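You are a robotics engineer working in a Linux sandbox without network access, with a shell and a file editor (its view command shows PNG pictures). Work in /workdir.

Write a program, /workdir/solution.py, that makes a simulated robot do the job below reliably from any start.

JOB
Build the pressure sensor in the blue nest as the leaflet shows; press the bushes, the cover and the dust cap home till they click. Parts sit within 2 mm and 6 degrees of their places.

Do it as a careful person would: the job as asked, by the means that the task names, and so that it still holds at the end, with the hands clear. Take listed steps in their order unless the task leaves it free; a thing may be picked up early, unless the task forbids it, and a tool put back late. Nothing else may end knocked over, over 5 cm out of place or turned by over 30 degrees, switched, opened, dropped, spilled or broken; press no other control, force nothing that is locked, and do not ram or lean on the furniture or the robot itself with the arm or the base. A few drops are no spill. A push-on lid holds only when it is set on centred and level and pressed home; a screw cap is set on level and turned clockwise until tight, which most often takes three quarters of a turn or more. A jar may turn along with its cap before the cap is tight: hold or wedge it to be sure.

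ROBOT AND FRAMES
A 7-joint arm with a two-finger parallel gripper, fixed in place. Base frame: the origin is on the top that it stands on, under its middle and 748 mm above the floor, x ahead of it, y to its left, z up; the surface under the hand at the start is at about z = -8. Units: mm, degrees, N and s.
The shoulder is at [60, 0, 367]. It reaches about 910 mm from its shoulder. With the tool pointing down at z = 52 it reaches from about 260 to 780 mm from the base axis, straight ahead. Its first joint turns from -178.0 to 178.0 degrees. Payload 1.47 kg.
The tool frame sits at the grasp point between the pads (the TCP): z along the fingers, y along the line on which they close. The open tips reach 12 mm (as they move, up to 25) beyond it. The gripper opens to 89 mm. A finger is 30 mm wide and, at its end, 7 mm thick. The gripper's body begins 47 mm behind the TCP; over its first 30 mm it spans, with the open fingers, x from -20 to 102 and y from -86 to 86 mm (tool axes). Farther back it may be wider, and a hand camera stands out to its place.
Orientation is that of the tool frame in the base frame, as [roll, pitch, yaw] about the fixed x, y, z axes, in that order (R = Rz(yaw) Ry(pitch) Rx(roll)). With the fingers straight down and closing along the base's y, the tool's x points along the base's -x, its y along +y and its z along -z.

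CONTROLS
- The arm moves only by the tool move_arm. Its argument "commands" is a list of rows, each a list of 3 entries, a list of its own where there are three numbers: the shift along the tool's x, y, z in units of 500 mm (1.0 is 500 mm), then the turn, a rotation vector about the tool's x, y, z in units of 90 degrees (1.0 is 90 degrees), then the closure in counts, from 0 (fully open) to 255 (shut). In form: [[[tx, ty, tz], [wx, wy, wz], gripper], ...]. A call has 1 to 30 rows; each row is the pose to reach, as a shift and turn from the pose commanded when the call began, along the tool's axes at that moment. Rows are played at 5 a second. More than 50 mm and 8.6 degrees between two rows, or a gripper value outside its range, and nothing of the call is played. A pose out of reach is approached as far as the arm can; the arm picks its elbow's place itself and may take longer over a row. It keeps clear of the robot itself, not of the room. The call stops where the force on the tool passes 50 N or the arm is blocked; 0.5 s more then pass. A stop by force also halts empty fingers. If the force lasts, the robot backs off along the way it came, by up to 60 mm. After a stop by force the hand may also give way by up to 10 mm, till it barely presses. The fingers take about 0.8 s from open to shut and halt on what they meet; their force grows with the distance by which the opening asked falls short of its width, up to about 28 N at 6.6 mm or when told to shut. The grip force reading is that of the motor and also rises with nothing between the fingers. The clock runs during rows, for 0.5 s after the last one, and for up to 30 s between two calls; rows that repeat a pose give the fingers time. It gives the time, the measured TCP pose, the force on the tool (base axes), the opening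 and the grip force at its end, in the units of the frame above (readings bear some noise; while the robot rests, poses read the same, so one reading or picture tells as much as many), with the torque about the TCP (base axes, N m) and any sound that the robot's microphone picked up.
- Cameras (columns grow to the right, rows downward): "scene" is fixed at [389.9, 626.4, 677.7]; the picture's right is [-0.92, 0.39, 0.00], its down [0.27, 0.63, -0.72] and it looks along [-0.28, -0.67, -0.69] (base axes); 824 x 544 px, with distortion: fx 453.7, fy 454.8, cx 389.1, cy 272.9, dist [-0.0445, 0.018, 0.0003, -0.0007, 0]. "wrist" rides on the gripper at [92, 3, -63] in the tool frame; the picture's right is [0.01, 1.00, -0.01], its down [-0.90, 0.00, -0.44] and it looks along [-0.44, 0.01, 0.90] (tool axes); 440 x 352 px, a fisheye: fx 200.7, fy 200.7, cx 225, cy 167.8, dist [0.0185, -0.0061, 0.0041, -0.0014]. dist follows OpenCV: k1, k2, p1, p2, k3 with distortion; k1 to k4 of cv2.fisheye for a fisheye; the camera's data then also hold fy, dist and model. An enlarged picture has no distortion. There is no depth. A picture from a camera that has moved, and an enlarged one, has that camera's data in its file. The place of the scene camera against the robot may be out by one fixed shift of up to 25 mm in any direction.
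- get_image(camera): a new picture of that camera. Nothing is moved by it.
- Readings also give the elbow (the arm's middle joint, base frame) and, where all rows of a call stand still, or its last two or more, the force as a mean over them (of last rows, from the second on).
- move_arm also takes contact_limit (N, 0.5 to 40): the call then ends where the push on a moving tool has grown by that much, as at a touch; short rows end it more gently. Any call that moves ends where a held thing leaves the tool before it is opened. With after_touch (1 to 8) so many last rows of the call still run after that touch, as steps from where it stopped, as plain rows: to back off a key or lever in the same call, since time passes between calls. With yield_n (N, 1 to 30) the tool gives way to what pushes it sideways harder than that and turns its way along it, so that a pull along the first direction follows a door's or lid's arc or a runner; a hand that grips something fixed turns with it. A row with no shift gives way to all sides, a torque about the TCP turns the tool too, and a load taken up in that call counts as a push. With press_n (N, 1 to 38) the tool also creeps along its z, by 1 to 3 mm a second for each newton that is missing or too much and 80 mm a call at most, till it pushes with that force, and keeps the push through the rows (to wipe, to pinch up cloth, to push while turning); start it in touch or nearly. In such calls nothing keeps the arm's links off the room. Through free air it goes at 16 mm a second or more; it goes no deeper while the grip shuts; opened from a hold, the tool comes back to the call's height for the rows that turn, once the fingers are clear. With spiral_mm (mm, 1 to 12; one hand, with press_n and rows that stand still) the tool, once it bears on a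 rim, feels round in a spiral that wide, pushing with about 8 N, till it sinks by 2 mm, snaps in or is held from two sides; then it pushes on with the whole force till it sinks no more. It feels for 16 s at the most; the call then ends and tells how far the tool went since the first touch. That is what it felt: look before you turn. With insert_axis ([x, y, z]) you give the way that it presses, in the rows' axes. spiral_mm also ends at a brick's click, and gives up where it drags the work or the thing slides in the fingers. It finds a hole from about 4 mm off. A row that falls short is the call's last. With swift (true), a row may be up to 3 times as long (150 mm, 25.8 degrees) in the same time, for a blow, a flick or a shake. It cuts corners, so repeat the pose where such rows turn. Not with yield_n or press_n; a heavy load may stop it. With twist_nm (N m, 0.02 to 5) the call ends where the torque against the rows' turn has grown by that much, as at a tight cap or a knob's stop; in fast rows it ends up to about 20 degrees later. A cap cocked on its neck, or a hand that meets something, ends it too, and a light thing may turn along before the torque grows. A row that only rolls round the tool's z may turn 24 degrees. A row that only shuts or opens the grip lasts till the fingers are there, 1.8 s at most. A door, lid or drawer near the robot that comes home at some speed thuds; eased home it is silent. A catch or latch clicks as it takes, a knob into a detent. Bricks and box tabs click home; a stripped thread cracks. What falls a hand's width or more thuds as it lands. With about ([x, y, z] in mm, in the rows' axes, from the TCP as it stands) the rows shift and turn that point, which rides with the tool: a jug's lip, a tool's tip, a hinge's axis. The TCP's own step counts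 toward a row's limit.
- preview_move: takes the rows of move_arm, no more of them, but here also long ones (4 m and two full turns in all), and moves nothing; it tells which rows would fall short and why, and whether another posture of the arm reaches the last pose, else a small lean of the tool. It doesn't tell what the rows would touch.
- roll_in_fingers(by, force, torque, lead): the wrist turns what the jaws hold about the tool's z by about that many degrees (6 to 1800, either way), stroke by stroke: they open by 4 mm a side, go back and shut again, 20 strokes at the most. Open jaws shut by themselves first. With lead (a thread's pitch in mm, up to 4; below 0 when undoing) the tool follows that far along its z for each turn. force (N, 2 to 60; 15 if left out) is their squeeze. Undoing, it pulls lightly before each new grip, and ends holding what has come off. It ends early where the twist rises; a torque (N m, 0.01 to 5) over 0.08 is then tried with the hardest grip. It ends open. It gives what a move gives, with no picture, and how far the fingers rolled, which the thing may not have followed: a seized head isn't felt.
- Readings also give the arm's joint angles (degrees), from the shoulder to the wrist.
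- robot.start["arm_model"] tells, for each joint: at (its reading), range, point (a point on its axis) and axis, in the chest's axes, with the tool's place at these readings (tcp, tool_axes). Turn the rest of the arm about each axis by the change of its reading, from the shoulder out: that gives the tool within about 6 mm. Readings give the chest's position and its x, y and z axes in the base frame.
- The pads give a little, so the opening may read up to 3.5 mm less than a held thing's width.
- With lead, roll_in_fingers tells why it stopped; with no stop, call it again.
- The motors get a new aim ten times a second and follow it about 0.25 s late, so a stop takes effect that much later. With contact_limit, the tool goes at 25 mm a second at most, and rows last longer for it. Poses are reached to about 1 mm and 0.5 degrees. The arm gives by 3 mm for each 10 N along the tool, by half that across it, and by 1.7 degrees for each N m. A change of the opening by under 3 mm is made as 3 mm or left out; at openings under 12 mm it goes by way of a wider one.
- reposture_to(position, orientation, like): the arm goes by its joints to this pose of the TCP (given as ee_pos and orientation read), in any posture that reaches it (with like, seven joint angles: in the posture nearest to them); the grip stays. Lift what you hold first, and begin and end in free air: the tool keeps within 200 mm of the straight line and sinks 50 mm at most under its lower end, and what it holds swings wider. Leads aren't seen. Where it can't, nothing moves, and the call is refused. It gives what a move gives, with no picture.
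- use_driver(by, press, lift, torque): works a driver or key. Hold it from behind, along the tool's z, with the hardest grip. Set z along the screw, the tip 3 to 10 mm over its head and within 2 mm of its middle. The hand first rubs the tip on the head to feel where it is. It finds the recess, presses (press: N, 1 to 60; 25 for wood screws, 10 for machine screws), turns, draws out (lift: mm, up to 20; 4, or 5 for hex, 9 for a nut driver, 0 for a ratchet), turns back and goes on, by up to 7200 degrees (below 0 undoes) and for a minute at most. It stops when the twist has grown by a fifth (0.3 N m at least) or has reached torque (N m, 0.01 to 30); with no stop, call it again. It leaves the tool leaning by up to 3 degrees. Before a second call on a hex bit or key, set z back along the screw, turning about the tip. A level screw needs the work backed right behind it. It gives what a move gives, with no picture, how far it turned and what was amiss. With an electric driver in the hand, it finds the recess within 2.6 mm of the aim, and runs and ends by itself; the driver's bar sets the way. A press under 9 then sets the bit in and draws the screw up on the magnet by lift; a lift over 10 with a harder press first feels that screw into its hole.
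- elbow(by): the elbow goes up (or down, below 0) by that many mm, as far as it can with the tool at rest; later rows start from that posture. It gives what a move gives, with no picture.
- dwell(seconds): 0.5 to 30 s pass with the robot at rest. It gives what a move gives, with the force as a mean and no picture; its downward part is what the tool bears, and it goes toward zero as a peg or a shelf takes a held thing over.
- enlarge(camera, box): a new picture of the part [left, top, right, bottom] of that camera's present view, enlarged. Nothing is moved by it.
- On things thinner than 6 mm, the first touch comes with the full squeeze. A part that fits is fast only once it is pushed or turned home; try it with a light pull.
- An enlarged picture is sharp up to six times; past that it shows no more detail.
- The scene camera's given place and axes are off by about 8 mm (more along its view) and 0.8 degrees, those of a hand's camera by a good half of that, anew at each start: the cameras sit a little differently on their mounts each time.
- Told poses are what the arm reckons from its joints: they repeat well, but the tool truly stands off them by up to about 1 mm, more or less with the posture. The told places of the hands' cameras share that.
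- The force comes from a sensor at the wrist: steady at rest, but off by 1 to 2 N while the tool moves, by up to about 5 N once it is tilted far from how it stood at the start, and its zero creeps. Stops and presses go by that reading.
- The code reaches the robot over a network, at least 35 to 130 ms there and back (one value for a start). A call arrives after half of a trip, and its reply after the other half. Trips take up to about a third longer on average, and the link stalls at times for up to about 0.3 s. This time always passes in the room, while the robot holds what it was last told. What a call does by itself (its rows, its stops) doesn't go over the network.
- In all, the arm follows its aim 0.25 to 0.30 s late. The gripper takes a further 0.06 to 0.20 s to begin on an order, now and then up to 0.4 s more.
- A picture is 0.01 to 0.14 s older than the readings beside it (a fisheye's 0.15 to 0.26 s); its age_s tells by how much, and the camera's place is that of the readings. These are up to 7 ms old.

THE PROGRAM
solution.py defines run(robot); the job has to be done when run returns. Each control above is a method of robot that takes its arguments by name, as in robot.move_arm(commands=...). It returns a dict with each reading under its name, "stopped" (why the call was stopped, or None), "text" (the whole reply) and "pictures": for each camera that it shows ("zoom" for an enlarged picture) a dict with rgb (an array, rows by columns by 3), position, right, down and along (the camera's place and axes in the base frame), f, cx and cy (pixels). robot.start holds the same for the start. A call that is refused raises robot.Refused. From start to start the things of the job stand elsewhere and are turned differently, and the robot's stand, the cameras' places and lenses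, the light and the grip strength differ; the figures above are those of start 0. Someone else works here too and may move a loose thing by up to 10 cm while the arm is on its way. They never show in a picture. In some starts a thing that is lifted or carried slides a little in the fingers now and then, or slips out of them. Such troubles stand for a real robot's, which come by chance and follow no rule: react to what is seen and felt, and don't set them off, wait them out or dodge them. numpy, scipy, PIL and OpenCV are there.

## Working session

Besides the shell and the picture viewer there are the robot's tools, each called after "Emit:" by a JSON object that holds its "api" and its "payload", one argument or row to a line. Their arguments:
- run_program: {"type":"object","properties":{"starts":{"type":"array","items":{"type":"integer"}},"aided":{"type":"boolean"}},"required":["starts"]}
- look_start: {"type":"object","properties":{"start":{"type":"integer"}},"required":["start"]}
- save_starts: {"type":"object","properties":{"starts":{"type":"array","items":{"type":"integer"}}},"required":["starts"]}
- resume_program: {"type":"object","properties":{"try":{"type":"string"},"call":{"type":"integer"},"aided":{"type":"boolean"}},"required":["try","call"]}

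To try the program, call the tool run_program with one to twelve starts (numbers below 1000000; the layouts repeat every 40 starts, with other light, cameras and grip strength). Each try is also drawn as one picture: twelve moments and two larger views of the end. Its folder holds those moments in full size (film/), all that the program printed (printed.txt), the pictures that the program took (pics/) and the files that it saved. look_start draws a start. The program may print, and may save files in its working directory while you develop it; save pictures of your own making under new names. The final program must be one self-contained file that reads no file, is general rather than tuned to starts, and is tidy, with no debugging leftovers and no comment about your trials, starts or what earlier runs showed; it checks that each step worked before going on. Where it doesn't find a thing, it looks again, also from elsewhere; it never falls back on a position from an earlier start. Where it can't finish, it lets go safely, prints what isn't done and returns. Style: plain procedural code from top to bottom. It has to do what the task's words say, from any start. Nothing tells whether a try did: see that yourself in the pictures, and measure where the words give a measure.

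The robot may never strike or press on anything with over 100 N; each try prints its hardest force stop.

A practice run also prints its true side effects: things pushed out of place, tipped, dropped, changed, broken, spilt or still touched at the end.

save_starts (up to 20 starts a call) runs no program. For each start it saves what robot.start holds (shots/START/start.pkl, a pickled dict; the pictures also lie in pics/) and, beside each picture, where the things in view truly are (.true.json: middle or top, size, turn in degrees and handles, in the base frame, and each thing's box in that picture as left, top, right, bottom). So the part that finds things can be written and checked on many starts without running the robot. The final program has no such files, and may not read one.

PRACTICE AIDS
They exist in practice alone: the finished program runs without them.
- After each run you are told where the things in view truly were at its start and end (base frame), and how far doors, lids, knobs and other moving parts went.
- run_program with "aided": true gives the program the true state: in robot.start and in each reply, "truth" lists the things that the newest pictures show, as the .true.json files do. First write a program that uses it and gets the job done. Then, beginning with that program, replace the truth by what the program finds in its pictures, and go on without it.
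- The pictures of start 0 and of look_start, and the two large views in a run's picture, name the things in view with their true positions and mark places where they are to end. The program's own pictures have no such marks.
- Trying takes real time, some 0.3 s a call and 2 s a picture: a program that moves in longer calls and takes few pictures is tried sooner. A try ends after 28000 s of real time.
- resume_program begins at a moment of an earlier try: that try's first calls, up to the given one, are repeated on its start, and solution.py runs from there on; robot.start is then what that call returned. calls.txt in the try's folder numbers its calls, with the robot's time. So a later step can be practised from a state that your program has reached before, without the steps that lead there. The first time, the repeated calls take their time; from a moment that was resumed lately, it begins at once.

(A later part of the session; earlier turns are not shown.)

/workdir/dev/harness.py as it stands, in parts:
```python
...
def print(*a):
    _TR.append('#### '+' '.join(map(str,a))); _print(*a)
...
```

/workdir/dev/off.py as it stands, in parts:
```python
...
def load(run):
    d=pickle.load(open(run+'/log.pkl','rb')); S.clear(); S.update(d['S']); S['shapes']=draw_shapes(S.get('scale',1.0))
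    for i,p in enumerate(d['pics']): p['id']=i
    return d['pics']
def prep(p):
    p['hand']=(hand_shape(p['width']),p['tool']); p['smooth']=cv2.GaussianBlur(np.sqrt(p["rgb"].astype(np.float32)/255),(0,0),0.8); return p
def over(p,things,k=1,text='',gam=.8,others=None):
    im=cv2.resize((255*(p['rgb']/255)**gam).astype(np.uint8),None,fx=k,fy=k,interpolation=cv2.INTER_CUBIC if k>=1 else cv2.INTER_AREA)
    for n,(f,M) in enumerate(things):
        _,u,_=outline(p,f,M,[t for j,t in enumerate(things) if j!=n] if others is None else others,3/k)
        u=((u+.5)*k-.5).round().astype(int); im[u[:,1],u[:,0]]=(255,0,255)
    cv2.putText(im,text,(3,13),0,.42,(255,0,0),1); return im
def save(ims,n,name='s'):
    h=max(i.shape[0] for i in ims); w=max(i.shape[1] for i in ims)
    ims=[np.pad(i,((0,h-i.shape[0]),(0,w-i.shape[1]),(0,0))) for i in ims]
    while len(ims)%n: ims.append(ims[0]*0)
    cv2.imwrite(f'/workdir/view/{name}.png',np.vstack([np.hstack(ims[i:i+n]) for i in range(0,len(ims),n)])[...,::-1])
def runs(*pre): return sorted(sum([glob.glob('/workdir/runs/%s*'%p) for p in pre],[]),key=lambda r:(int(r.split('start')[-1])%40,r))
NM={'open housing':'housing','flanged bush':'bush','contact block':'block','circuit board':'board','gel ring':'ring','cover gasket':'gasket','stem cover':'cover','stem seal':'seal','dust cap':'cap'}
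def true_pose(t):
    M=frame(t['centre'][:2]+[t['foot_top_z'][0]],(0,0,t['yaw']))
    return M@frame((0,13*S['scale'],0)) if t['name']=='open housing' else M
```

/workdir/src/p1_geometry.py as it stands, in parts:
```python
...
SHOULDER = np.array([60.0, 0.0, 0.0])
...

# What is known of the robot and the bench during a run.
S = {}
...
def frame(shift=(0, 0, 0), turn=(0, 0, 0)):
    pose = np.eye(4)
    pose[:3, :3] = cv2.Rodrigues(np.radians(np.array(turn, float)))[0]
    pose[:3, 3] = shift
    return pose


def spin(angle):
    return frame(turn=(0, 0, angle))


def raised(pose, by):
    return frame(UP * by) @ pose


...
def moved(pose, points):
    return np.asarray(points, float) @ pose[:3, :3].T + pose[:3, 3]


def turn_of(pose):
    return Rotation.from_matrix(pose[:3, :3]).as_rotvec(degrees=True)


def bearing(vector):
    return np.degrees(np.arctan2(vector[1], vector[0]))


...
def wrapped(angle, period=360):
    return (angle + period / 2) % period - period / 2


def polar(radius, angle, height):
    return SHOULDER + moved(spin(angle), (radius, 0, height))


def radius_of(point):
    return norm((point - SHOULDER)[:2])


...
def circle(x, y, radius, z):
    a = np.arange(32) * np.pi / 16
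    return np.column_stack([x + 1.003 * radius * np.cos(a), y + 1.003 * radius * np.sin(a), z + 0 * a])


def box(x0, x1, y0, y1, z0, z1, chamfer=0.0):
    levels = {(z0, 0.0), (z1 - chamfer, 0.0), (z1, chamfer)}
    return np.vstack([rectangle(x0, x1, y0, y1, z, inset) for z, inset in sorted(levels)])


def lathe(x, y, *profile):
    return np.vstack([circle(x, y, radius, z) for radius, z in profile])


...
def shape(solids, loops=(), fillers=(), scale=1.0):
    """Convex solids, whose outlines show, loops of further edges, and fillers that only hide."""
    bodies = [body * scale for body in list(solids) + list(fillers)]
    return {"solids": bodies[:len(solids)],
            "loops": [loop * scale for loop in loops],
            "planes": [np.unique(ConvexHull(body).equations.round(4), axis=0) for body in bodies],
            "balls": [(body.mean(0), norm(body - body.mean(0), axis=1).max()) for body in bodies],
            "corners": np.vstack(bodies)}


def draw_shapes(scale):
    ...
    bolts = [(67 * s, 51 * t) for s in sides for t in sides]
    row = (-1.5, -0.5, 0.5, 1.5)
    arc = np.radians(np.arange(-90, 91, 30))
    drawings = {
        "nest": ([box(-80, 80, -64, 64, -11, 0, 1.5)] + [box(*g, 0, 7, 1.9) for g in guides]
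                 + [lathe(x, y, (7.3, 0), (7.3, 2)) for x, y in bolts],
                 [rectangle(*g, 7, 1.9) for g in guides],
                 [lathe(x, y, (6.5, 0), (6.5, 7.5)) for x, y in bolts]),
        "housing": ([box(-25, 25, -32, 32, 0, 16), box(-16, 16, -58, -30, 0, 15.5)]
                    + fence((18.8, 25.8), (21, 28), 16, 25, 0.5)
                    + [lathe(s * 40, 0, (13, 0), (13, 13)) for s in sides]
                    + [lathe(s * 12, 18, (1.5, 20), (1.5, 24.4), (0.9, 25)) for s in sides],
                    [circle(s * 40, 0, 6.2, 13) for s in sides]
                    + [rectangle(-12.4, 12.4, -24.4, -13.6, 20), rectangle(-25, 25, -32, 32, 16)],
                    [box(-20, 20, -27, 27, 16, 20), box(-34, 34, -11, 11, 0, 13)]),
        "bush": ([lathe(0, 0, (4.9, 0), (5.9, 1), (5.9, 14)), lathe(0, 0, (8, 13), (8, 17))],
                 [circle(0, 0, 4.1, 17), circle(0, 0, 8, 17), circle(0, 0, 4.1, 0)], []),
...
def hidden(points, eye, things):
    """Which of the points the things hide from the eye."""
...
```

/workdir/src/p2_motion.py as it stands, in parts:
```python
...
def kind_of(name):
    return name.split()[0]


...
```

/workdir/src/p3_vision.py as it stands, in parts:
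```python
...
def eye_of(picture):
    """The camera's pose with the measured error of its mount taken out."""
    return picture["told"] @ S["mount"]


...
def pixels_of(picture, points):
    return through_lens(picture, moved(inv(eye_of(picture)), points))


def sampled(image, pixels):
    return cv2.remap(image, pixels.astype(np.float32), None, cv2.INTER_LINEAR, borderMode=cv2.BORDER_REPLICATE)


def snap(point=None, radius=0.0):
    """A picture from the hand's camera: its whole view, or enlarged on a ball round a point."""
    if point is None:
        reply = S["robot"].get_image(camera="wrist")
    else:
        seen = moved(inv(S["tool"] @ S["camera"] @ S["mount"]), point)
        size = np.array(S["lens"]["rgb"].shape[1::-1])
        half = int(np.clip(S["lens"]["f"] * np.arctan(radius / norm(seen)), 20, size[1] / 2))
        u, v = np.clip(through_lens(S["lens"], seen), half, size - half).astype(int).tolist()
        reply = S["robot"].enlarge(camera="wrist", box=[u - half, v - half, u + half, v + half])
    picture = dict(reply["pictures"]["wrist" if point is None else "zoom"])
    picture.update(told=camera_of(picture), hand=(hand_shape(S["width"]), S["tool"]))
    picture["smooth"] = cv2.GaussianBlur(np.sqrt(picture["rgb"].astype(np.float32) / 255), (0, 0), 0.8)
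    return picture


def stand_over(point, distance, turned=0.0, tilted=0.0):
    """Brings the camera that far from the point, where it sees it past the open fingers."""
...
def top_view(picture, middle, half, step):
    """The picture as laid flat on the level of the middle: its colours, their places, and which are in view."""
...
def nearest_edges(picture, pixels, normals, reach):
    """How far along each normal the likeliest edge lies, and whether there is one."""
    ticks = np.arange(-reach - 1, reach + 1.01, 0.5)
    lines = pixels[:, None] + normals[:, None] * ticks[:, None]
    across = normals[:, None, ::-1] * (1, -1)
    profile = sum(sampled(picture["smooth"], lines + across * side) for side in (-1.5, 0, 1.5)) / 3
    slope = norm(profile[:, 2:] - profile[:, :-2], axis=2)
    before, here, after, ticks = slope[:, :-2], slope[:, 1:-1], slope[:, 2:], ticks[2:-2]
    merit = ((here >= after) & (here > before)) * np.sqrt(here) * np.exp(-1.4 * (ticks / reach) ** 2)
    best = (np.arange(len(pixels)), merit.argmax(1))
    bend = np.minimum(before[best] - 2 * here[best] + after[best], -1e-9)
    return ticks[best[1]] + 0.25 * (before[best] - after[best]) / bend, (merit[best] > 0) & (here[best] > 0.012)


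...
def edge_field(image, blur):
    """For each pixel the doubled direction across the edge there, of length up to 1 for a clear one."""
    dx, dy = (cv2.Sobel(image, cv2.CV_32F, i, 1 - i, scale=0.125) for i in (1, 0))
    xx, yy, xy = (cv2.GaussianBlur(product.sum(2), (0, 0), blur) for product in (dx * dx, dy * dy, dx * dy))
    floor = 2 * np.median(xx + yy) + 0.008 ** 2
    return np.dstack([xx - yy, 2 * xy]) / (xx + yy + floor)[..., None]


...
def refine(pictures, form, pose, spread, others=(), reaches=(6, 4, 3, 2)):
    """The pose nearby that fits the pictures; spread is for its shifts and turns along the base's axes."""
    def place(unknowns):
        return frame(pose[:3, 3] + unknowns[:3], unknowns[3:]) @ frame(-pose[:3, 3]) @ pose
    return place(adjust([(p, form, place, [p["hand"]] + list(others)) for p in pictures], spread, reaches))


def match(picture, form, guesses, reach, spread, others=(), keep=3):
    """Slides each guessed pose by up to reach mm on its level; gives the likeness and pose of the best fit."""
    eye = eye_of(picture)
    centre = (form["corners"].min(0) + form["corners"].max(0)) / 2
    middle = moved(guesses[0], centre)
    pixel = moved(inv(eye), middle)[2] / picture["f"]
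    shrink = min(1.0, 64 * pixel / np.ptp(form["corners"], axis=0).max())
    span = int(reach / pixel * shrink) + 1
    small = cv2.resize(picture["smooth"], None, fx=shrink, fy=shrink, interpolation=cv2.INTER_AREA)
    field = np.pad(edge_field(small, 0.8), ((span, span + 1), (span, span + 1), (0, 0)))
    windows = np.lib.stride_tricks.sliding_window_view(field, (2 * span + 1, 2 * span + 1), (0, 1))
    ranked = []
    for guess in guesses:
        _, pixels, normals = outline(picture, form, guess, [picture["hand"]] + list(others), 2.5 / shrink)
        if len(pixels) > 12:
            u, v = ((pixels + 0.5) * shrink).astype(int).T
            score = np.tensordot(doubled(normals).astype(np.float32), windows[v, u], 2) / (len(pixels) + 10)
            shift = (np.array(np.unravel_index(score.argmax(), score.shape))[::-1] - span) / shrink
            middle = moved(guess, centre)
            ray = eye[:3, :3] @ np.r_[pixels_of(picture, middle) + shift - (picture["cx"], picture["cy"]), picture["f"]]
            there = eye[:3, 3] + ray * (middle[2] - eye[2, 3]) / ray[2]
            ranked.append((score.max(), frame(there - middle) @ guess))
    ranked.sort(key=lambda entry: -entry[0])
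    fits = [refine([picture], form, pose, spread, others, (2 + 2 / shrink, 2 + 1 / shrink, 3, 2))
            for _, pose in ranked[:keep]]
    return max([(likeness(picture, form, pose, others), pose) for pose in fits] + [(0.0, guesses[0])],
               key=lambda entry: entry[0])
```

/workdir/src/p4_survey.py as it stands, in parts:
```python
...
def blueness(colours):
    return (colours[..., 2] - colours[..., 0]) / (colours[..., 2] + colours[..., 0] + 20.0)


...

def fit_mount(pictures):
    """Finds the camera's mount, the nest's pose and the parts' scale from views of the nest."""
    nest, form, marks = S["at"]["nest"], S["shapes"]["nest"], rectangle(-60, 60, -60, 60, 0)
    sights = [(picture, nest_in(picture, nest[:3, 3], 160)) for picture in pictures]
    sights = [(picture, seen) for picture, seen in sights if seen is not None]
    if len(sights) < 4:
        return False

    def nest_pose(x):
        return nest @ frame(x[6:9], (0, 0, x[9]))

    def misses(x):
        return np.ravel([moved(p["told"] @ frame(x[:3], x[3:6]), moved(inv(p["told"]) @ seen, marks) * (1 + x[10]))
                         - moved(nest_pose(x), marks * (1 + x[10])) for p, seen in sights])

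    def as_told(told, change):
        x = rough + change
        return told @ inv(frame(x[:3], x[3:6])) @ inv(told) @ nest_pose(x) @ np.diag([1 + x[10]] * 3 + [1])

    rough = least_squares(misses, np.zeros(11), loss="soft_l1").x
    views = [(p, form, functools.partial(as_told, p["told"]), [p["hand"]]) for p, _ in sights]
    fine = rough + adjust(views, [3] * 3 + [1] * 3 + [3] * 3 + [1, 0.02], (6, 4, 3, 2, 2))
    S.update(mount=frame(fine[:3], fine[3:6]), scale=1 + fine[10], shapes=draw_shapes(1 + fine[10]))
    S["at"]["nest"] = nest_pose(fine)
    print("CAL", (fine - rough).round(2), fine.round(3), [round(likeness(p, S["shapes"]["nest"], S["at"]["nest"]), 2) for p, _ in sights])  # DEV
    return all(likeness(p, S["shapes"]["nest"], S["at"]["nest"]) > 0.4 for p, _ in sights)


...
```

View /workdir/view/s.png

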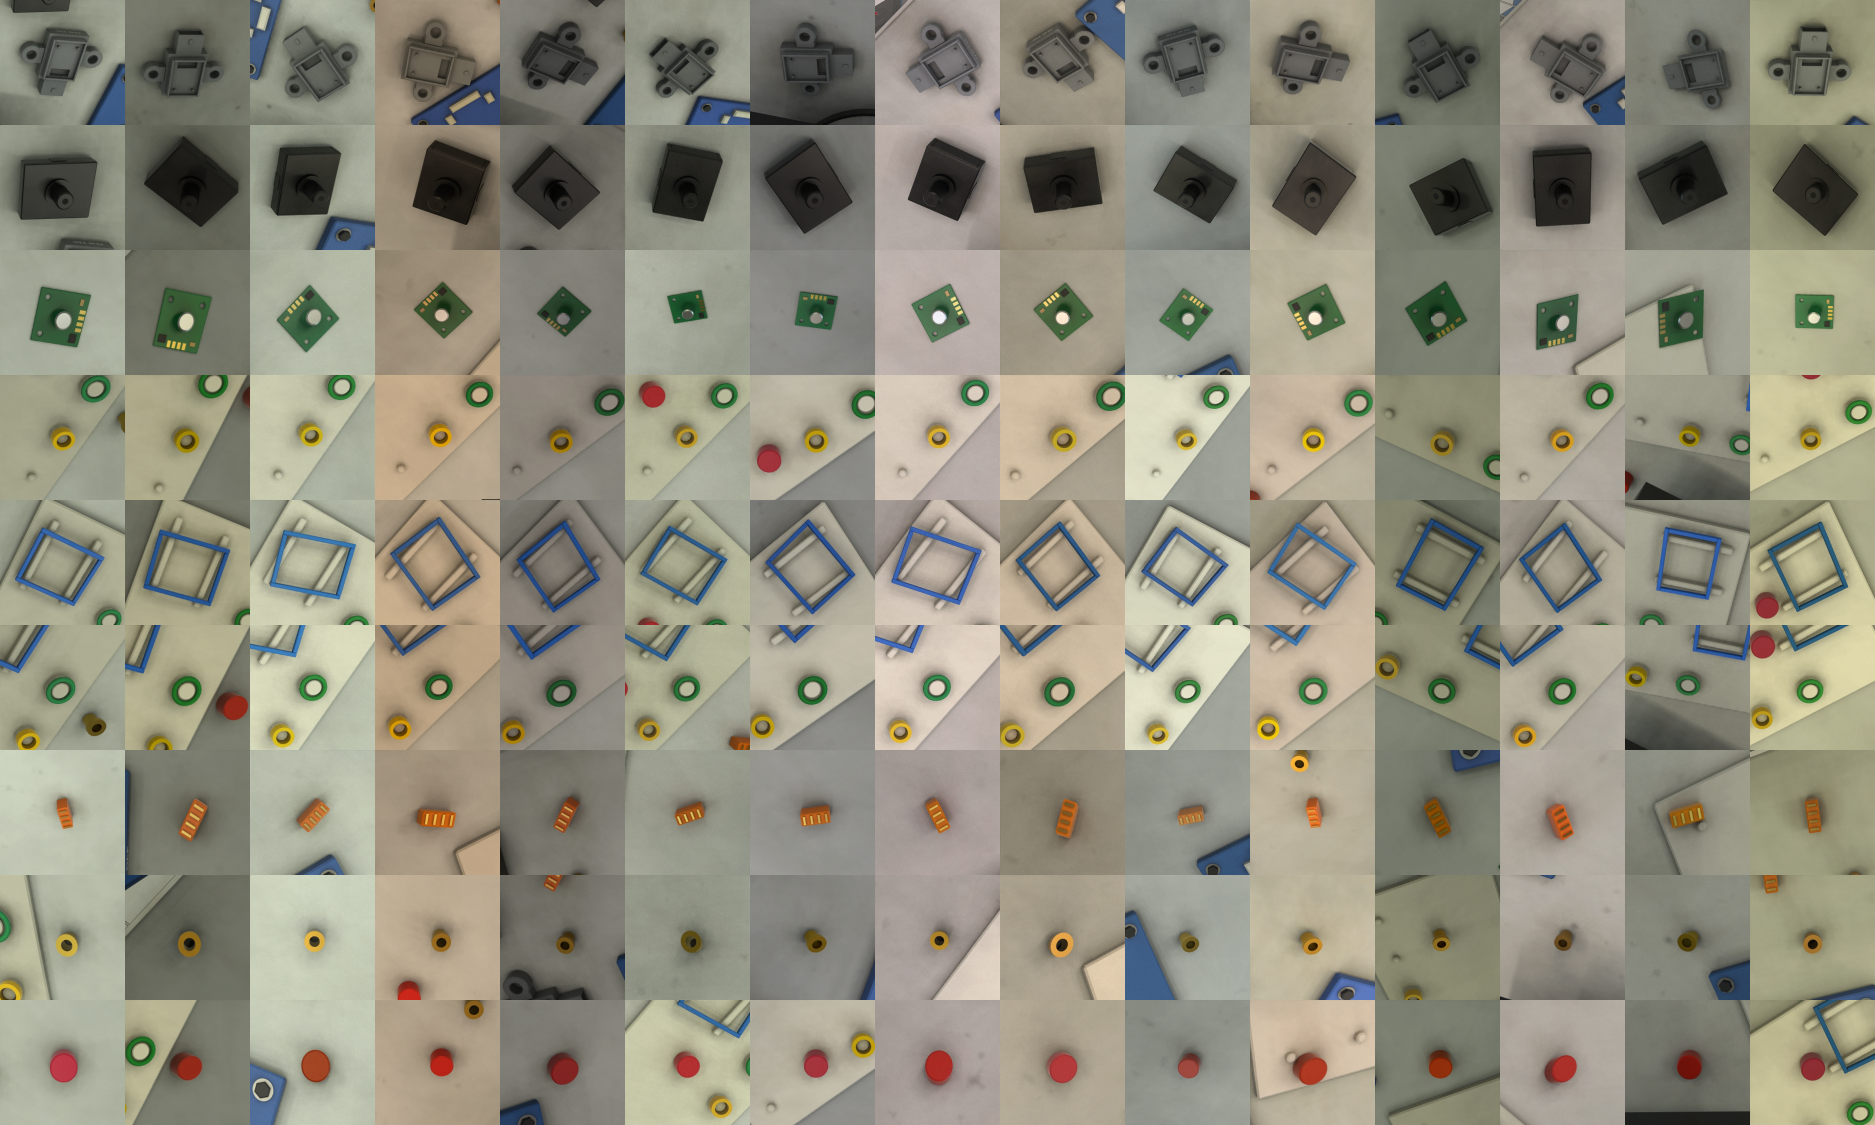

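```bash
cd /workdir && cat > /tmp/a.py <<'E'
exec(open('dev/off.py').read())
T=pickle.load(open('dev/truth40.pkl','rb'))
print(type(T), type(T[0]))
for s in range(40):
    d={t['name']:t for t in T[s]}
    if 'kitting board' in d:
        b=d['kitting board']; B=frame(b['centre'],(0,0,b['yaw'])); k=d['open housing']['size'][0]/106 if 'open housing' in d else 0
        print(s,b['size'],round(k,2),[(moved(inv(B),d[n]['centre'])[:2]/(k or 1)).round().tolist() for n in('gel ring','stem seal','cover gasket') if n in d], round(wrapped(d['cover gasket']['yaw']-b['yaw'],180)) if 'cover gasket' in d else '')
ims=[]
for r in runs('013','014'):
    P=load(r); s=int(r.split('start')[-1])%40
    d={t['name']:t for p in P for t in p['truth']}
    if 'kitting board' not in d: continue
    b=d['kitting board']; k=S['scale']; B=frame(b['centre'][:2]+[S['table']],(0,0,b['yaw']))
    U,V=np.meshgrid(np.arange(-140,140,.5),np.arange(80,-80,-.5)); X=moved(B,np.stack([U,V,0*U+12],-1)*k)
    p=min([p for p in P if p['tag']=='run'][2:],key=lambda p:norm(p['point']-B[:3,3]))
    ims.append(sampled(p['rgb'],pixels_of(p,X)))
save(ims[:9],3)
E
python3 /tmp/a.py
```

```text
<class 'dict'> <class 'list'>
1 [267.0, 150.0, 19.0] 1.07 [[2.0, -43.0], [52.0, -43.0], [76.0, 31.0]] 5
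4 [257.0, 144.0, 19.0] 1.03 [[2.0, -42.0], [52.0, -42.0], [81.0, 28.0]] -6
5 [247.0, 138.0, 18.0] 0.99 [[3.0, -43.0], [52.0, -42.0], [76.0, 27.0]] 11
12 [246.0, 137.0, 18.0] 0.98 [[1.0, -42.0], [51.0, -42.0], [76.0, 32.0]] -16
13 [236.0, 132.0, 17.0] 0.94 [[2.0, -41.0], [52.0, -41.0], [77.0, 33.0]] 24
14 [236.0, 132.0, 17.0] 0.94 [[2.0, -42.0], [52.0, -43.0], [76.0, 31.0]] -1
16 [257.0, 144.0, 19.0] 1.03 [[3.0, -42.0], [53.0, -43.0], [81.0, 29.0]] -5
18 [235.0, 131.0, 17.0] 0.94 [[2.0, -42.0], [52.0, -42.0], [82.0, 24.0]] 13
19 [253.0, 142.0, 18.0] 1.01 [[3.0, -42.0], [53.0, -42.0], [84.0, 29.0]] -3
20 [255.0, 143.0, 18.0] 1.02 [[2.0, -43.0], [52.0, -42.0], [75.0, 32.0]] 1
21 [266.0, 149.0, 19.0] 1.07 [[1.0, -42.0], [52.0, -42.0], [77.0, 31.0]] -3
22 [251.0, 140.0, 18.0] 1.0 [[3.0, -43.0], [53.0, -42.0], [85.0, 31.0]] -3
23 [238.0, 133.0, 17.0] 0.95 [[2.0, -42.0], [51.0, -42.0], [79.0, 27.0]] 22
24 [266.0, 149.0, 19.0] 1.07 [[2.0, -42.0], [51.0, -41.0], [75.0, 31.0]] 8
26 [262.0, 147.0, 19.0] 1.05 [[2.0, -42.0], [52.0, -42.0], [75.0, 32.0]] 25
28 [255.0, 143.0, 18.0] 1.02 [[2.0, -42.0], [53.0, -41.0], [78.0, 33.0]] 2
29 [248.0, 139.0, 18.0] 0.99 [[2.0, -43.0], [52.0, -43.0], [79.0, 27.0]] -27
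30 [249.0, 139.0, 18.0] 0.99 [[2.0, -42.0], [51.0, -42.0], [84.0, 26.0]] 16
33 [256.0, 143.0, 18.0] 1.02 [[2.0, -42.0], [52.0, -42.0], [80.0, 33.0]] -24
34 [244.0, 136.0, 18.0] 0.97 [[3.0, -42.0], [52.0, -42.0], [77.0, 28.0]] 14
35 [262.0, 147.0, 19.0] 1.05 [[2.0, -42.0], [52.0, -41.0], [84.0, 33.0]] 3
36 [263.0, 147.0, 19.0] 1.05 [[2.0, -41.0], [53.0, -42.0], [78.0, 28.0]] 4
37 [241.0, 135.0, 17.0] 0.96 [[2.0, -43.0], [52.0, -42.0], [80.0, 30.0]] 2
39 [249.0, 140.0, 18.0] 1.0 [[1.0, -42.0], [52.0, -42.0], [79.0, 28.0]] -1
```

View /workdir/view/s.png

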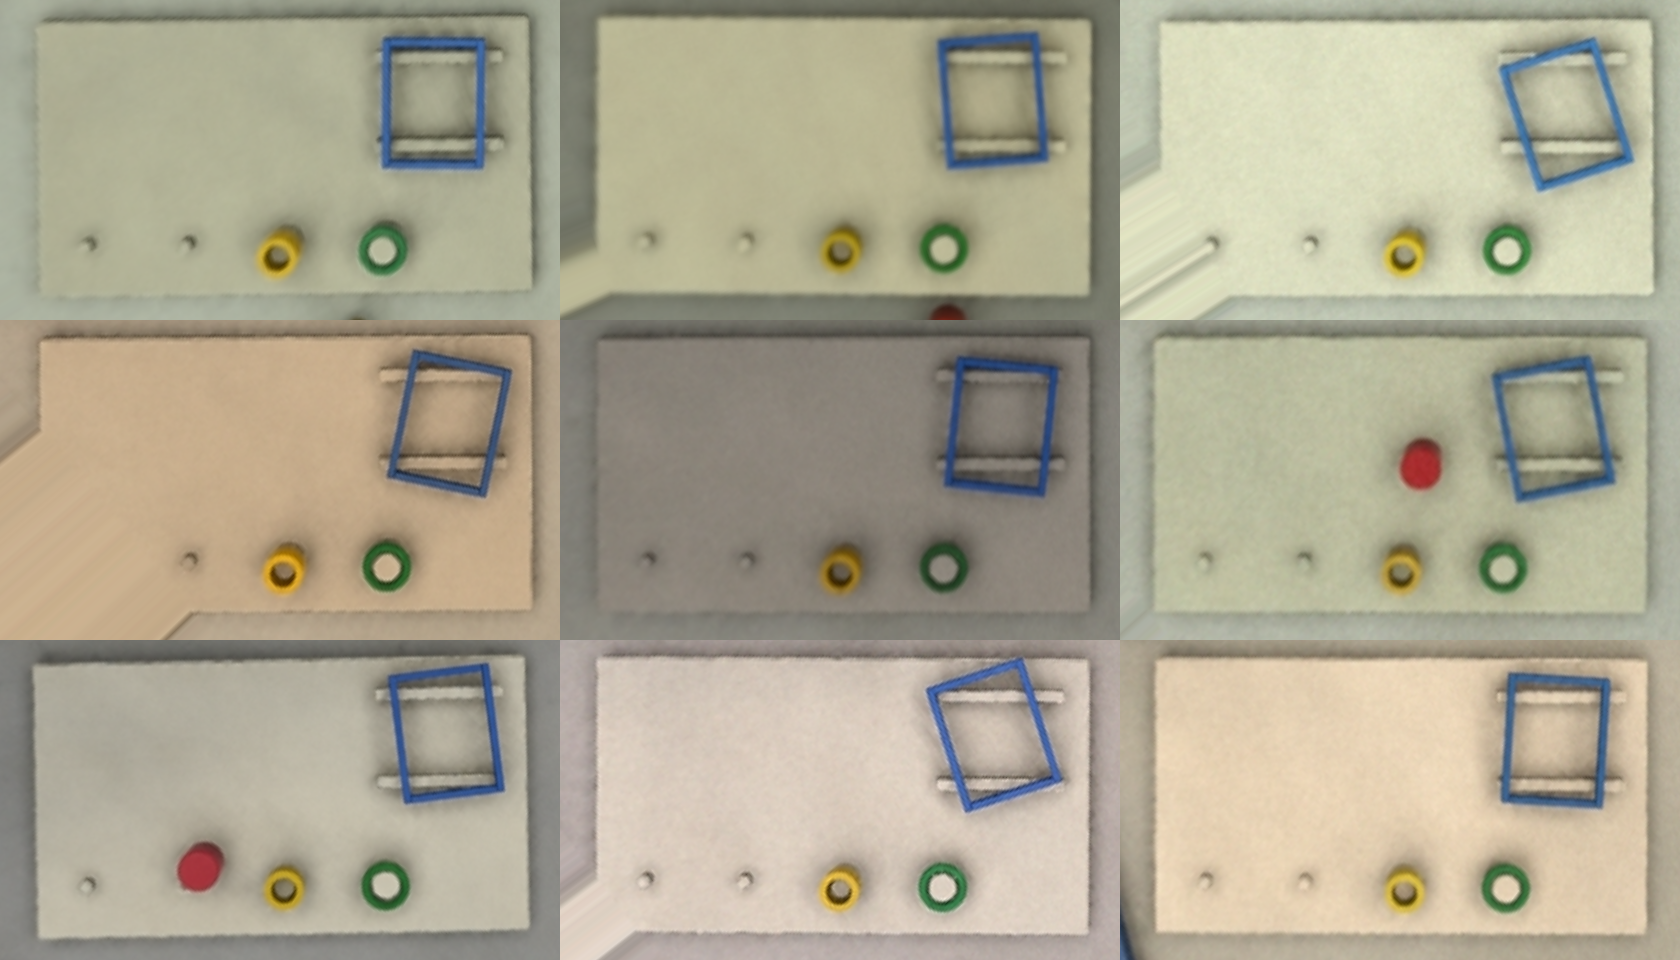

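```bash
cd /workdir && cat > /tmp/a.py <<'E'
exec(open('dev/off.py').read())
import collections
SYM=dict(housing=360,bush=0,block=180,board=360,ring=0,gasket=180,cover=180,seal=0,cap=0)
CL=[('housing','cover'),('board','seal'),('bush','ring','block','cap'),('gasket',)]
R=collections.defaultdict(list); bad=[]
for r in runs('013','014'):
    P=load(r)
    for p in P:
        if p['tag']=='run': tile=p; continue
        if p['tag'] not in NM: continue
        k=NM[p['tag']]; t=min([t for t in p['truth'] if t['name']==p['tag']],key=lambda t:norm(t['centre']-p['point']),default=None)
        if t is None: continue
        M=true_pose(t); prep(p); res={}; t0=time.time()
        for kk in [c for c in CL if k in c][0]:
            z=S['table']+(15*S['scale'] if kk in('ring','seal','gasket') else 0)
            g=[frame((M[0,3]+4,M[1,3]-3,z),(0,0,y)) for y in range(0,max(SYM[kk],1),8)]
            res[kk]=match(p,S['shapes'][kk],g,30 if kk in('housing','cover') else 15,(3,3,5,.1,.1,4))
        D=inv(M)@res[k][1]; o=max([(v[0],kk) for kk,v in res.items() if kk!=k]+[(0,'')])
        f=S['shapes'][k]; mask=np.zeros(p['rgb'].shape[:2],np.uint8)
        for b in f['solids']: cv2.fillConvexPoly(mask,cv2.convexHull(pixels_of(p,moved(M,b)).astype(np.int32)),1)
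        c=p['rgb'][mask>0]/np.median(tile['rgb'].reshape(-1,3),0); c=c[np.ptp(c,axis=1)>.35*c.max(1)]
        h=wrapped(cv2.cvtColor(c.mean(0).astype(np.float32)[None,None],cv2.COLOR_RGB2HSV)[0,0,0]) if len(c) else 0
        e=(res[k][0],o[0],res[k][0]-o[0],norm(D[:2,3]),D[2,3],abs(wrapped(turn_of(D)[2],SYM[k])) if SYM[k] else 0,time.time()-t0,h); R[k].append(e)
        if e[2]<.1 or e[0]<.45 or e[5]>5: bad.append(over(p,[(S['shapes'][k],res[k][1])],.6,'%s %s %.2f %s %.2f'%(r[-2:],k,e[0],o[1],o[0])))
for k,v in R.items(): print(k,*np.percentile(v,[0,50,100],axis=0).T)
print(len(bad)); save(bad[:28],7)
E
python3 /tmp/a.py
```

```text
housing [0.48 0.76 0.86] [0.22 0.33 0.48] [0.19 0.4  0.56] [0.16 1.15 7.23] [-17.48  -0.97   0.67] [  0.05   0.49 179.91] [0.3  0.34 0.38] [-141.32    0.     77.62]
cover [0.74 0.81 0.9 ] [0.24 0.33 0.45] [0.32 0.5  0.58] [0.2  1.16 2.7 ] [-3.99 -1.66  0.28] [0.02 0.22 0.73] [0.33 0.38 0.44] [-142.58   73.33  137.94]
board [0.86 0.93 0.97] [0.22 0.3  0.43] [0.45 0.62 0.73] [0.16 0.93 2.73] [-2.98 -1.27  0.77] [0.03 0.42 0.72] [0.18 0.22 0.25] [101.31 129.6  137.69]
ring [0.93 0.98 1.  ] [0.42 0.51 0.67] [0.31 0.46 0.53] [0.71 2.14 5.88] [-8.46 -3.6  -1.68] [0. 0. 0.] [0.19 0.22 0.25] [42.17 46.88 51.25]
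gasket [0.96 0.98 0.98] [0. 0. 0.] [0.96 0.98 0.98] [0.07 0.86 2.15] [-1.74 -0.44  1.1 ] [0.02 0.32 1.2 ] [0.09 0.1  0.11] [-147.28 -141.49 -139.51]
seal [1. 1. 1.] [0.07 0.12 0.15] [0.85 0.88 0.93] [0.04 0.99 3.13] [-1.85 -0.54  0.87] [0. 0. 0.] [0.18 0.22 0.24] [123.35 134.33 142.06]
block [0.79 0.87 0.96] [0.19 0.29 0.4 ] [0.43 0.59 0.7 ] [0.05 1.29 5.78] [-8.26 -2.25  1.27] [0.02 0.29 0.77] [0.19 0.22 0.25] [21.84 27.16 35.26]
bush [0.   0.91 0.99] [0.21 0.29 0.54] [-0.54  0.61  0.74] [0.08 0.94 5.  ] [-4.45 -1.23  1.12] [0. 0. 0.] [0.12 0.21 0.26] [33.69 41.08 46.82]
cap [0.72 0.8  0.99] [0.37 0.49 0.78] [0.2  0.3  0.48] [0.5  1.51 3.21] [-4.39 -2.31 -0.93] [0. 0. 0.] [0.19 0.21 0.24] [-10.36   3.06  14.56]
5
```

View /workdir/view/s.png

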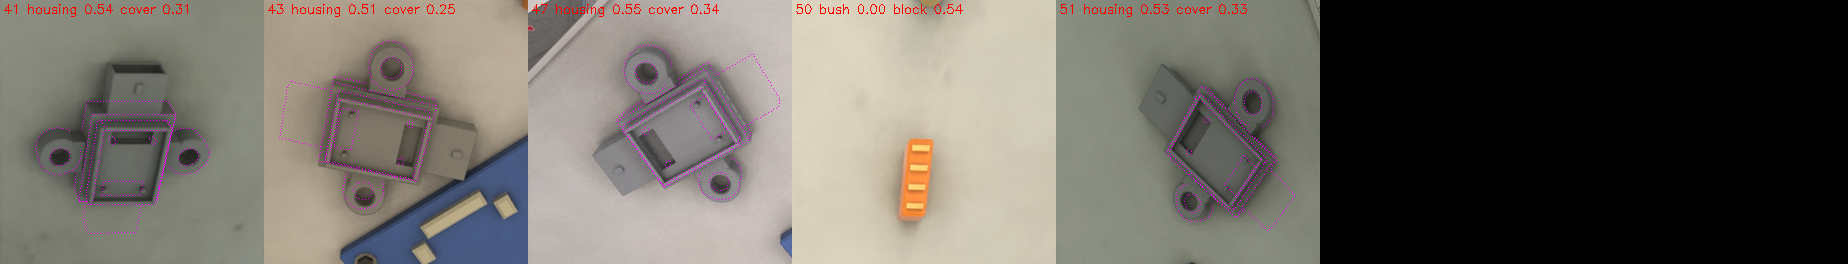

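```bash
cd /workdir && cat > /tmp/a.py <<'E'
exec(open('dev/off.py').read())
import collections
R=collections.defaultdict(list)
for r in runs('013','014'):
    P=load(r)
    for p in P:
        if p['tag'] not in NM: continue
        k=NM[p['tag']]; t=min([t for t in p['truth'] if t['name']==p['tag']],key=lambda t:norm(t['centre']-p['point']),default=None)
        if t is None or norm(t['centre']-p['point'])>5: continue
        M=true_pose(t); prep(p); lv=np.array([0,8,15])*S['scale']+S['table']; M[2,3]=lv[abs(lv-M[2,3]).argmin()]; e=[]
        for g in (.5,1,1.5,2.2):
            c=p['rgb'].astype(np.float32)/255; m=np.median(c)
            p['smooth']=cv2.GaussianBlur((c/m)**g*(.35/g),(0,0),.8)
            F=refine([p],S['shapes'][k],M,(3,3,30,.1,.1,4)); e.append((F[2,3]-M[2,3])/(eye_of(p)[2,3]-M[2,3])*100)
        R[k].append(e)
for k,v in R.items(): print(k,np.median(v,0),np.std(v,0))
E
python3 /tmp/a.py
```

```text
housing [-0.24 -0.25 -0.23 -0.17] [0.31 0.31 0.32 0.33]
cover [-0.46 -0.31 -0.22 -0.15] [0.26 0.25 0.25 0.25]
board [-0.38 -0.24 -0.12  0.06] [0.32 0.28 0.26 0.26]
ring [-0.97 -0.41  0.02  0.26] [0.58 0.18 0.12 0.18]
gasket [-0.09 -0.03 -0.02  0.03] [0.18 0.18 0.25 0.18]
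seal [-0.15  0.15  0.44  0.69] [0.94 0.64 0.68 0.72]
block [-0.57 -0.37 -0.29 -0.32] [0.39 0.34 0.3  0.33]
bush [-0.32  0.06  0.3   0.4 ] [0.52 0.39 0.16 0.27]
cap [-0.62 -0.33 -0.05  0.22] [0.65 0.57 1.2  1.25]
```

```bash
cd /workdir && python3 - <<'E'
import re
s=open('src/p1_geometry.py').read()
s=s.replace('''        "housing": ([box(-25''','''        "tray": ([box(-125, 125, -70, 70, 0, 8, 1)] + [box(49, 111, y - 3, y + 3, 8, 15, 1) for y in (8, 52)]
                 + [lathe(x, -42, (3, 8), (3, 18)) for x in (-98, -48)],
                 [], [lathe(x, -42, (r, 8), (r, 15)) for x, r in ((2, 8), (52, 10))]),
        "housing": ([box(-25''')
s=s.replace('''# What is known of the robot''','''# The leaflet's steps: each part, what it sits on, its place there, and how far it slides home.
STEPS = {
    "housing": ("nest", (0, 12, 0), 7),
    "bush 1": ("housing", (40, 0, 0), 13),
    "bush 2": ("housing", (-40, 0, 0), 13),
    "block": ("housing", (0, -19, 13), 7),
    "board": ("housing", (0, 6, 20), 5),
    "ring": ("board", (0, 0, 1.6), 13),
    "gasket": ("housing", (0, 0, 16), 9),
    "cover": ("housing", (0, 0, 20), 5),
    "seal": ("cover", (0, 0, 22.6), 23.4),
    "cap": ("cover", (0, 0, 33), 13),
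}
# The force under which these parts click home.
PRESSES = {"bush": 30, "cover": 36, "cap": 36}
# The least turn about its upright after which a part looks the same; 0 for round ones.
PERIODS = {"housing": 360, "bush": 0, "block": 180, "board": 360, "ring": 0, "gasket": 180, "cover": 180,
           "seal": 0, "cap": 0}
# The hues of the coloured parts; the others are dark grey.
HUES = {"cap": 3, "block": 28, "bush": 41, "ring": 47, "board": 125, "seal": 133, "gasket": 218}
# Where the kitting tray holds the soft parts.
STANDS = {"ring": (2, -42, 15), "seal": (52, -42, 15), "gasket": (80, 30, 15)}

# What is known of the robot''')
s=s.replace('''            "corners": np.vstack(bodies)}''','''            "corners": corners,
            "middle": (corners.min(0) + corners.max(0)) / 2,
            "size": np.ptp(corners, axis=0).max()}''').replace('''    return {"solids"''','''    corners = np.vstack(bodies)
    return {"solids"''')
open('src/p1_geometry.py','w').write(s)

s=open('src/p3_vision.py').read()
s=s.replace('''cv2.GaussianBlur(np.sqrt(picture["rgb"].astype(np.float32) / 255), (0, 0), 0.8)''','''cv2.GaussianBlur((picture["rgb"].astype(np.float32) / 255) ** 1.4, (0, 0), 0.8)''')
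s=s.replace('''    slope = norm(profile[:, 2:] - profile[:, :-2], axis=2)
''','''    slope = 0.36 * norm(profile[:, 2:] - profile[:, :-2], axis=2) / (profile.mean((1, 2))[:, None] + 0.005) ** 0.64
''')
s=s.replace("cv2.Sobel(image, cv2.CV_32F","cv2.Sobel(image ** 0.36, cv2.CV_32F")
s=s.replace('''    centre = (form["corners"].min(0) + form["corners"].max(0)) / 2
    middle = moved(guesses[0], centre)
    pixel = moved(inv(eye), middle)[2] / picture["f"]
    shrink = min(1.0, 64 * pixel / np.ptp(form["corners"], axis=0).max())
''','''    pixel = moved(inv(eye) @ guesses[0], form["middle"])[2] / picture["f"]
    shrink = min(1.0, pixel / min(form["size"] / 64, 1.0))
''').replace("middle = moved(guess, centre)",'middle = moved(guess, form["middle"])').replace("keep=3","keep=5")
open('src/p3_vision.py','w').write(s)
s=open('dev/off.py').read()
s=s.replace('np.sqrt(p["rgb"].astype(np.float32)/255)','(p["rgb"].astype(np.float32)/255)**1.4')
open('dev/off.py','w').write(s)

s=open('src/p4_survey.py').read()
s=s.replace('''def fit_mount(''','''def find_leaflet():
    """Finds the leaflet's easel behind the nest by its three dark blue pictures, to keep clear of it."""
    nest = S["at"]["nest"]
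    S["at"]["leaflet"] = nest @ frame((0, 330, -12))
    poses = np.array([[nest @ frame((x, y, -12), (0, 0, yaw)) for x in range(-240, 241, 8) for yaw in range(-24, 25, 3)]
                      for y in range(240, 501, 8)])
    face = frame((0, -97, 0), (63.7, 0, 0))
    plates = np.array([(-147, 231, 0), (49, 52, 0), (150, 52, 0)])[:, None]
    for x, tilt in ((0, 60), (-120, 50), (120, 50)):
        point = moved(nest, (x, 270, 130))
        if stand_over(point, 400, wrapped(bearing(nest[:3, 1]) - bearing(point - SHOULDER)), tilt):
            picture = snap()
            blue = blueness(picture["rgb"].astype(np.float32))
            blue = cv2.GaussianBlur(np.clip(blue - np.median(blue), 0.1, 0.3), (0, 0), 1.5)
            contrast = 0
            for sign, size in ((1, (33, 20, 0)), (-1, (50, 40, 0))):
                probes = moved(face, plates + circle(0, 0, 1, 0)[::2] * size).reshape(-1, 3)
                pixels = pixels_of(picture, probes @ poses[..., :3, :3].swapaxes(2, 3) + poses[..., None, :3, 3])
                contrast += sign * sampled(blue, pixels.reshape(len(poses), -1, 2)).reshape(-1, 3, 16).mean(2)
            score = contrast.mean(1) + contrast.min(1)
            if score.max() > 0.09:
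                S["at"]["leaflet"] = poses.reshape(-1, 4, 4)[score.argmax()]
                return True
    return False


def fit_mount(''')
open('src/p4_survey.py','w').write(s)
E
cat > src/p5_find.py <<'E'
# ---------------------------------------------------------------- finding the parts

def shape_of(name):
    return S["shapes"][kind_of(name)]


def middle_of(name):
    return moved(S["at"][name], shape_of(name)["middle"])


def level_at(point):
    """The height of the bench, the tray or the nest under a point."""
    for name, half, top in (("tray", (125, 70), 8), ("nest", (80, 64), 0)):
        if name in S["at"] and (abs(moved(inv(S["at"][name]), point)[:2]) < np.multiply(half, S["scale"])).all():
            return S["at"][name][2, 3] + top * S["scale"]
    return S["table"]


def resting(kind, attitude, point, level):
    """The pose of a part in that attitude which rests on the level with its middle over the point."""
    form, turn = S["shapes"][kind], frame(turn=turn_of(attitude))
    x, y, _ = point - moved(turn, form["middle"])
    return frame((x, y, level - moved(turn, form["corners"])[:, 2].min())) @ turn


def blots_in(picture, middle, half):
    """Coloured and dark patches that may be parts, each as a place and the kinds that it may be."""
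    colours, places, inside = top_view(picture, np.r_[middle[:2], S["table"] + 12], half, 2.0)
    eye = eye_of(picture)[:3, 3]

    def behind(things, margin):
        mask = hidden(places[::2, ::2].reshape(-1, 3), eye, things).reshape(inside[::2, ::2].shape)
        mask = cv2.resize(mask.astype(np.uint8), inside.shape[::-1], interpolation=cv2.INTER_NEAREST)
        return cv2.dilate(mask, np.ones((margin, margin), np.uint8)) > 0

    inside &= ~behind([picture["hand"]] + [(shape_of(name), S["at"][name]) for name in ("robot", "leaflet")], 9)
    if inside.sum() < 500:
        return []
    nest = behind([(shape_of("nest"), raised(S["at"]["nest"], 8))], 9)
    colours = cv2.GaussianBlur(colours / np.median(colours[inside & ~nest], 0), (0, 0), 0.7)
    hue, saturation, value = cv2.split(cv2.cvtColor(colours, cv2.COLOR_RGB2HSV))
    blots = []
    for centre, width in ((28, 50), (128, 50), (218, 35)):
        mask = inside & (saturation > 0.33) & (abs(wrapped(hue - centre)) < width) & ~(nest & (centre == 218))
        count, labels = cv2.connectedComponents(cv2.dilate(mask.astype(np.uint8), np.ones((2, 2), np.uint8)))
        for blot in (mask & (labels == label) for label in range(1, count)):
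            if 14 < blot.sum() < 1200:
                tint = centre + np.median(wrapped(hue[blot] - centre))
                kinds = [kind for kind in HUES if abs(tint - HUES[kind]) < (20 if centre < 90 else 45)]
                points = places[blot]
                ends = np.array_split(points[points[:, points.std(0).argmax()].argsort()], 2)
                pair = centre < 90 and np.ptp(points, axis=0).max() > 34
                blots += [(part.mean(0), kinds) for part in (ends if pair else [points])]
    plain = inside & ~nest & (saturation < 0.33)
    light = np.log(np.where(plain, np.minimum(value, 1.15), 1.0) + 0.03).astype(np.float32)
    dark = cv2.morphologyEx(light, cv2.MORPH_BLACKHAT, np.ones((51, 51), np.uint8))
    rough = np.minimum(cv2.morphologyEx(light, cv2.MORPH_GRADIENT, np.ones((3, 3), np.uint8)), 0.3)
    dark, rough = (cv2.GaussianBlur(layer * plain, (0, 0), 9) for layer in (np.minimum(dark, 0.5), rough))
    peaks = (dark == cv2.dilate(dark, np.ones((31, 31), np.uint8))) & (dark > 0.15) & (rough > 0.04)
    return blots + [(place, ["housing", "cover"]) for place in places[peaks]]


def recognise(picture, kind, point, reach, leans, others):
    """The likeness and pose of a part of this kind that rests near the point, leaning in one of these ways."""
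    level = S["table"] + 15 * S["scale"] if kind in STANDS and "tray" not in S["at"] else level_at(point)
    guesses = [resting(kind, spin(yaw) @ frame(turn=turn), point, level)
               for turn in leans for yaw in range(0, 360 if any(turn) else max(PERIODS[kind], 1), 6)]
    return match(picture, S["shapes"][kind], guesses, reach, (3, 3, 5, 0.3, 0.3, 4), others)


def search(point):
    """Looks over the bench round a point and notes the parts that were not known there."""
    point = polar(np.clip(radius_of(point), 260, 720), np.clip(bearing(point - SHOULDER), -100, 105), S["table"])
    if not stand_over(point, 400):
        return
    for place, kinds in blots_in(snap(point, 230), point, 320):
        wanted = [name for name in STEPS if name not in S["at"] and name != S["held"] and kind_of(name) in kinds]
        known = [name for name in S["at"] if kind_of(name) in kinds]
        if wanted and all(norm((middle_of(name) - place)[:2]) > 0.5 * shape_of(name)["size"] + 4 for name in known):
            reach = 35 if "housing" in kinds else 20
            picture = snap(place, reach + 0.5 * max(shape_of(kind)["size"] for kind in kinds))
            fits = {kind: recognise(picture, kind, place, reach, [(0, 0, 0)], []) for kind in kinds}
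            kind = max(kinds, key=lambda kind: fits[kind][0])
            names = [name for name in wanted if kind_of(name) == kind]
            if names and fits[kind][0] > 0.6 and all(norm(S["at"][n][:3, 3] - fits[kind][1][:3, 3]) > 12 for n in known):
                S["at"][names[0]] = fits[kind][1]
            else:  # DEV
                print("   blot", place.round(), {k: round(v[0], 2) for k, v in fits.items()})  # DEV


def find_tray():
    """Finds the kitting tray from the soft parts that it holds."""
    guesses = []
    for a, b in itertools.combinations([name for name in STANDS if name in S["at"]], 2):
        turn = spin(bearing(middle_of(b) - middle_of(a)) - bearing(np.subtract(STANDS[b], STANDS[a])))
        x, y, _ = middle_of(a) - moved(turn, STANDS[a]) * S["scale"]
        guesses.append(frame((x, y, S["table"])) @ turn)
    for tilt in (0, 25):
        if guesses and "tray" not in S["at"] and stand_over(guesses[0][:3, 3], 280, 0, tilt):
            share, pose = match(snap(guesses[0][:3, 3], 150), shape_of("tray"), guesses, 5, (3, 3, 0.2, 0.1, 0.1, 3))
            print("TRAY", round(share, 2))  # DEV
            if share > 0.4:
                S["at"]["tray"] = pose


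def search_bench(names):
    """Goes over the bench, patch by patch, till these parts are found."""
    patches = ((300, -110), (300, 110), (0, 110), (0, -110), (-280, 40), (-280, -150), (460, 0), (150, 0), (-150, 0),
               (-430, 100), (150, -240), (150, 220), (-150, 220), (460, 220), (460, -220))
    for x, y in patches:
        if any(name not in S["at"] for name in names):
            search(moved(S["at"]["nest"], (x, y, 0)))
    return all(name in S["at"] for name in names)


E
cat > /tmp/a.py <<'E'
exec(open('dev/off.py').read())
import collections
R=collections.defaultdict(list); bad=[]; sp=0
for r in runs('013','014'):
    P=load(r); TT={}
    for p in P:
        for t in p['truth']:
            if t['name'] in NM: TT[tuple(t['centre'])]=t
    got=set()
    for p in [p for p in P if p['tag']=='run'][2:]:
        prep(p); t0=time.time(); B=blots_in(p,p['point'],320); dt=time.time()-t0
        for pl,kinds in B:
            t=min(TT.values(),key=lambda t:norm((t['centre']-pl)[:2])); d=norm((t['centre']-pl)[:2]); k=NM[t['name']]
            if d<30 and k in kinds: R[k].append(d); got.add(tuple(t['centre']))
            else:
                im=p['rgb'].copy(); cv2.circle(im,pixels_of(p,pl).astype(int).tolist(),12,(255,0,0),2); cv2.putText(im,r[-2:]+str(kinds),(3,20),0,.7,(255,0,0),2); bad.append(cv2.resize(im,(220,220)))
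    print(r[-2:],round(dt,2),[t['name'] for c,t in TT.items() if c not in got])
for k,v in R.items(): print(k,len(v),np.percentile(v,[50,90,100]))
print(len(bad)); save(bad[:32],8)
E
python3 /tmp/a.py
```

```text
40 0.06 []
41 0.05 []
42 0.06 []
43 0.07 []
44 0.06 []
45 0.06 []
46 0.06 []
47 0.07 []
48 0.05 []
49 0.06 []
50 0.07 []
51 0.06 []
52 0.06 []
60 0.05 []
62 0.06 []
housing 39 [12.68 25.61 29.71]
cover 37 [ 4.45 10.07 25.3 ]
block 44 [ 3.06 11.26 15.3 ]
bush 73 [ 1.51  5.3  10.22]
board 41 [ 9.6  15.68 20.16]
cap 38 [ 2.78  4.69 10.05]
ring 33 [3.74 5.5  8.68]
seal 30 [1.66 4.04 5.92]
gasket 30 [ 2.45 20.73 25.93]
133
```

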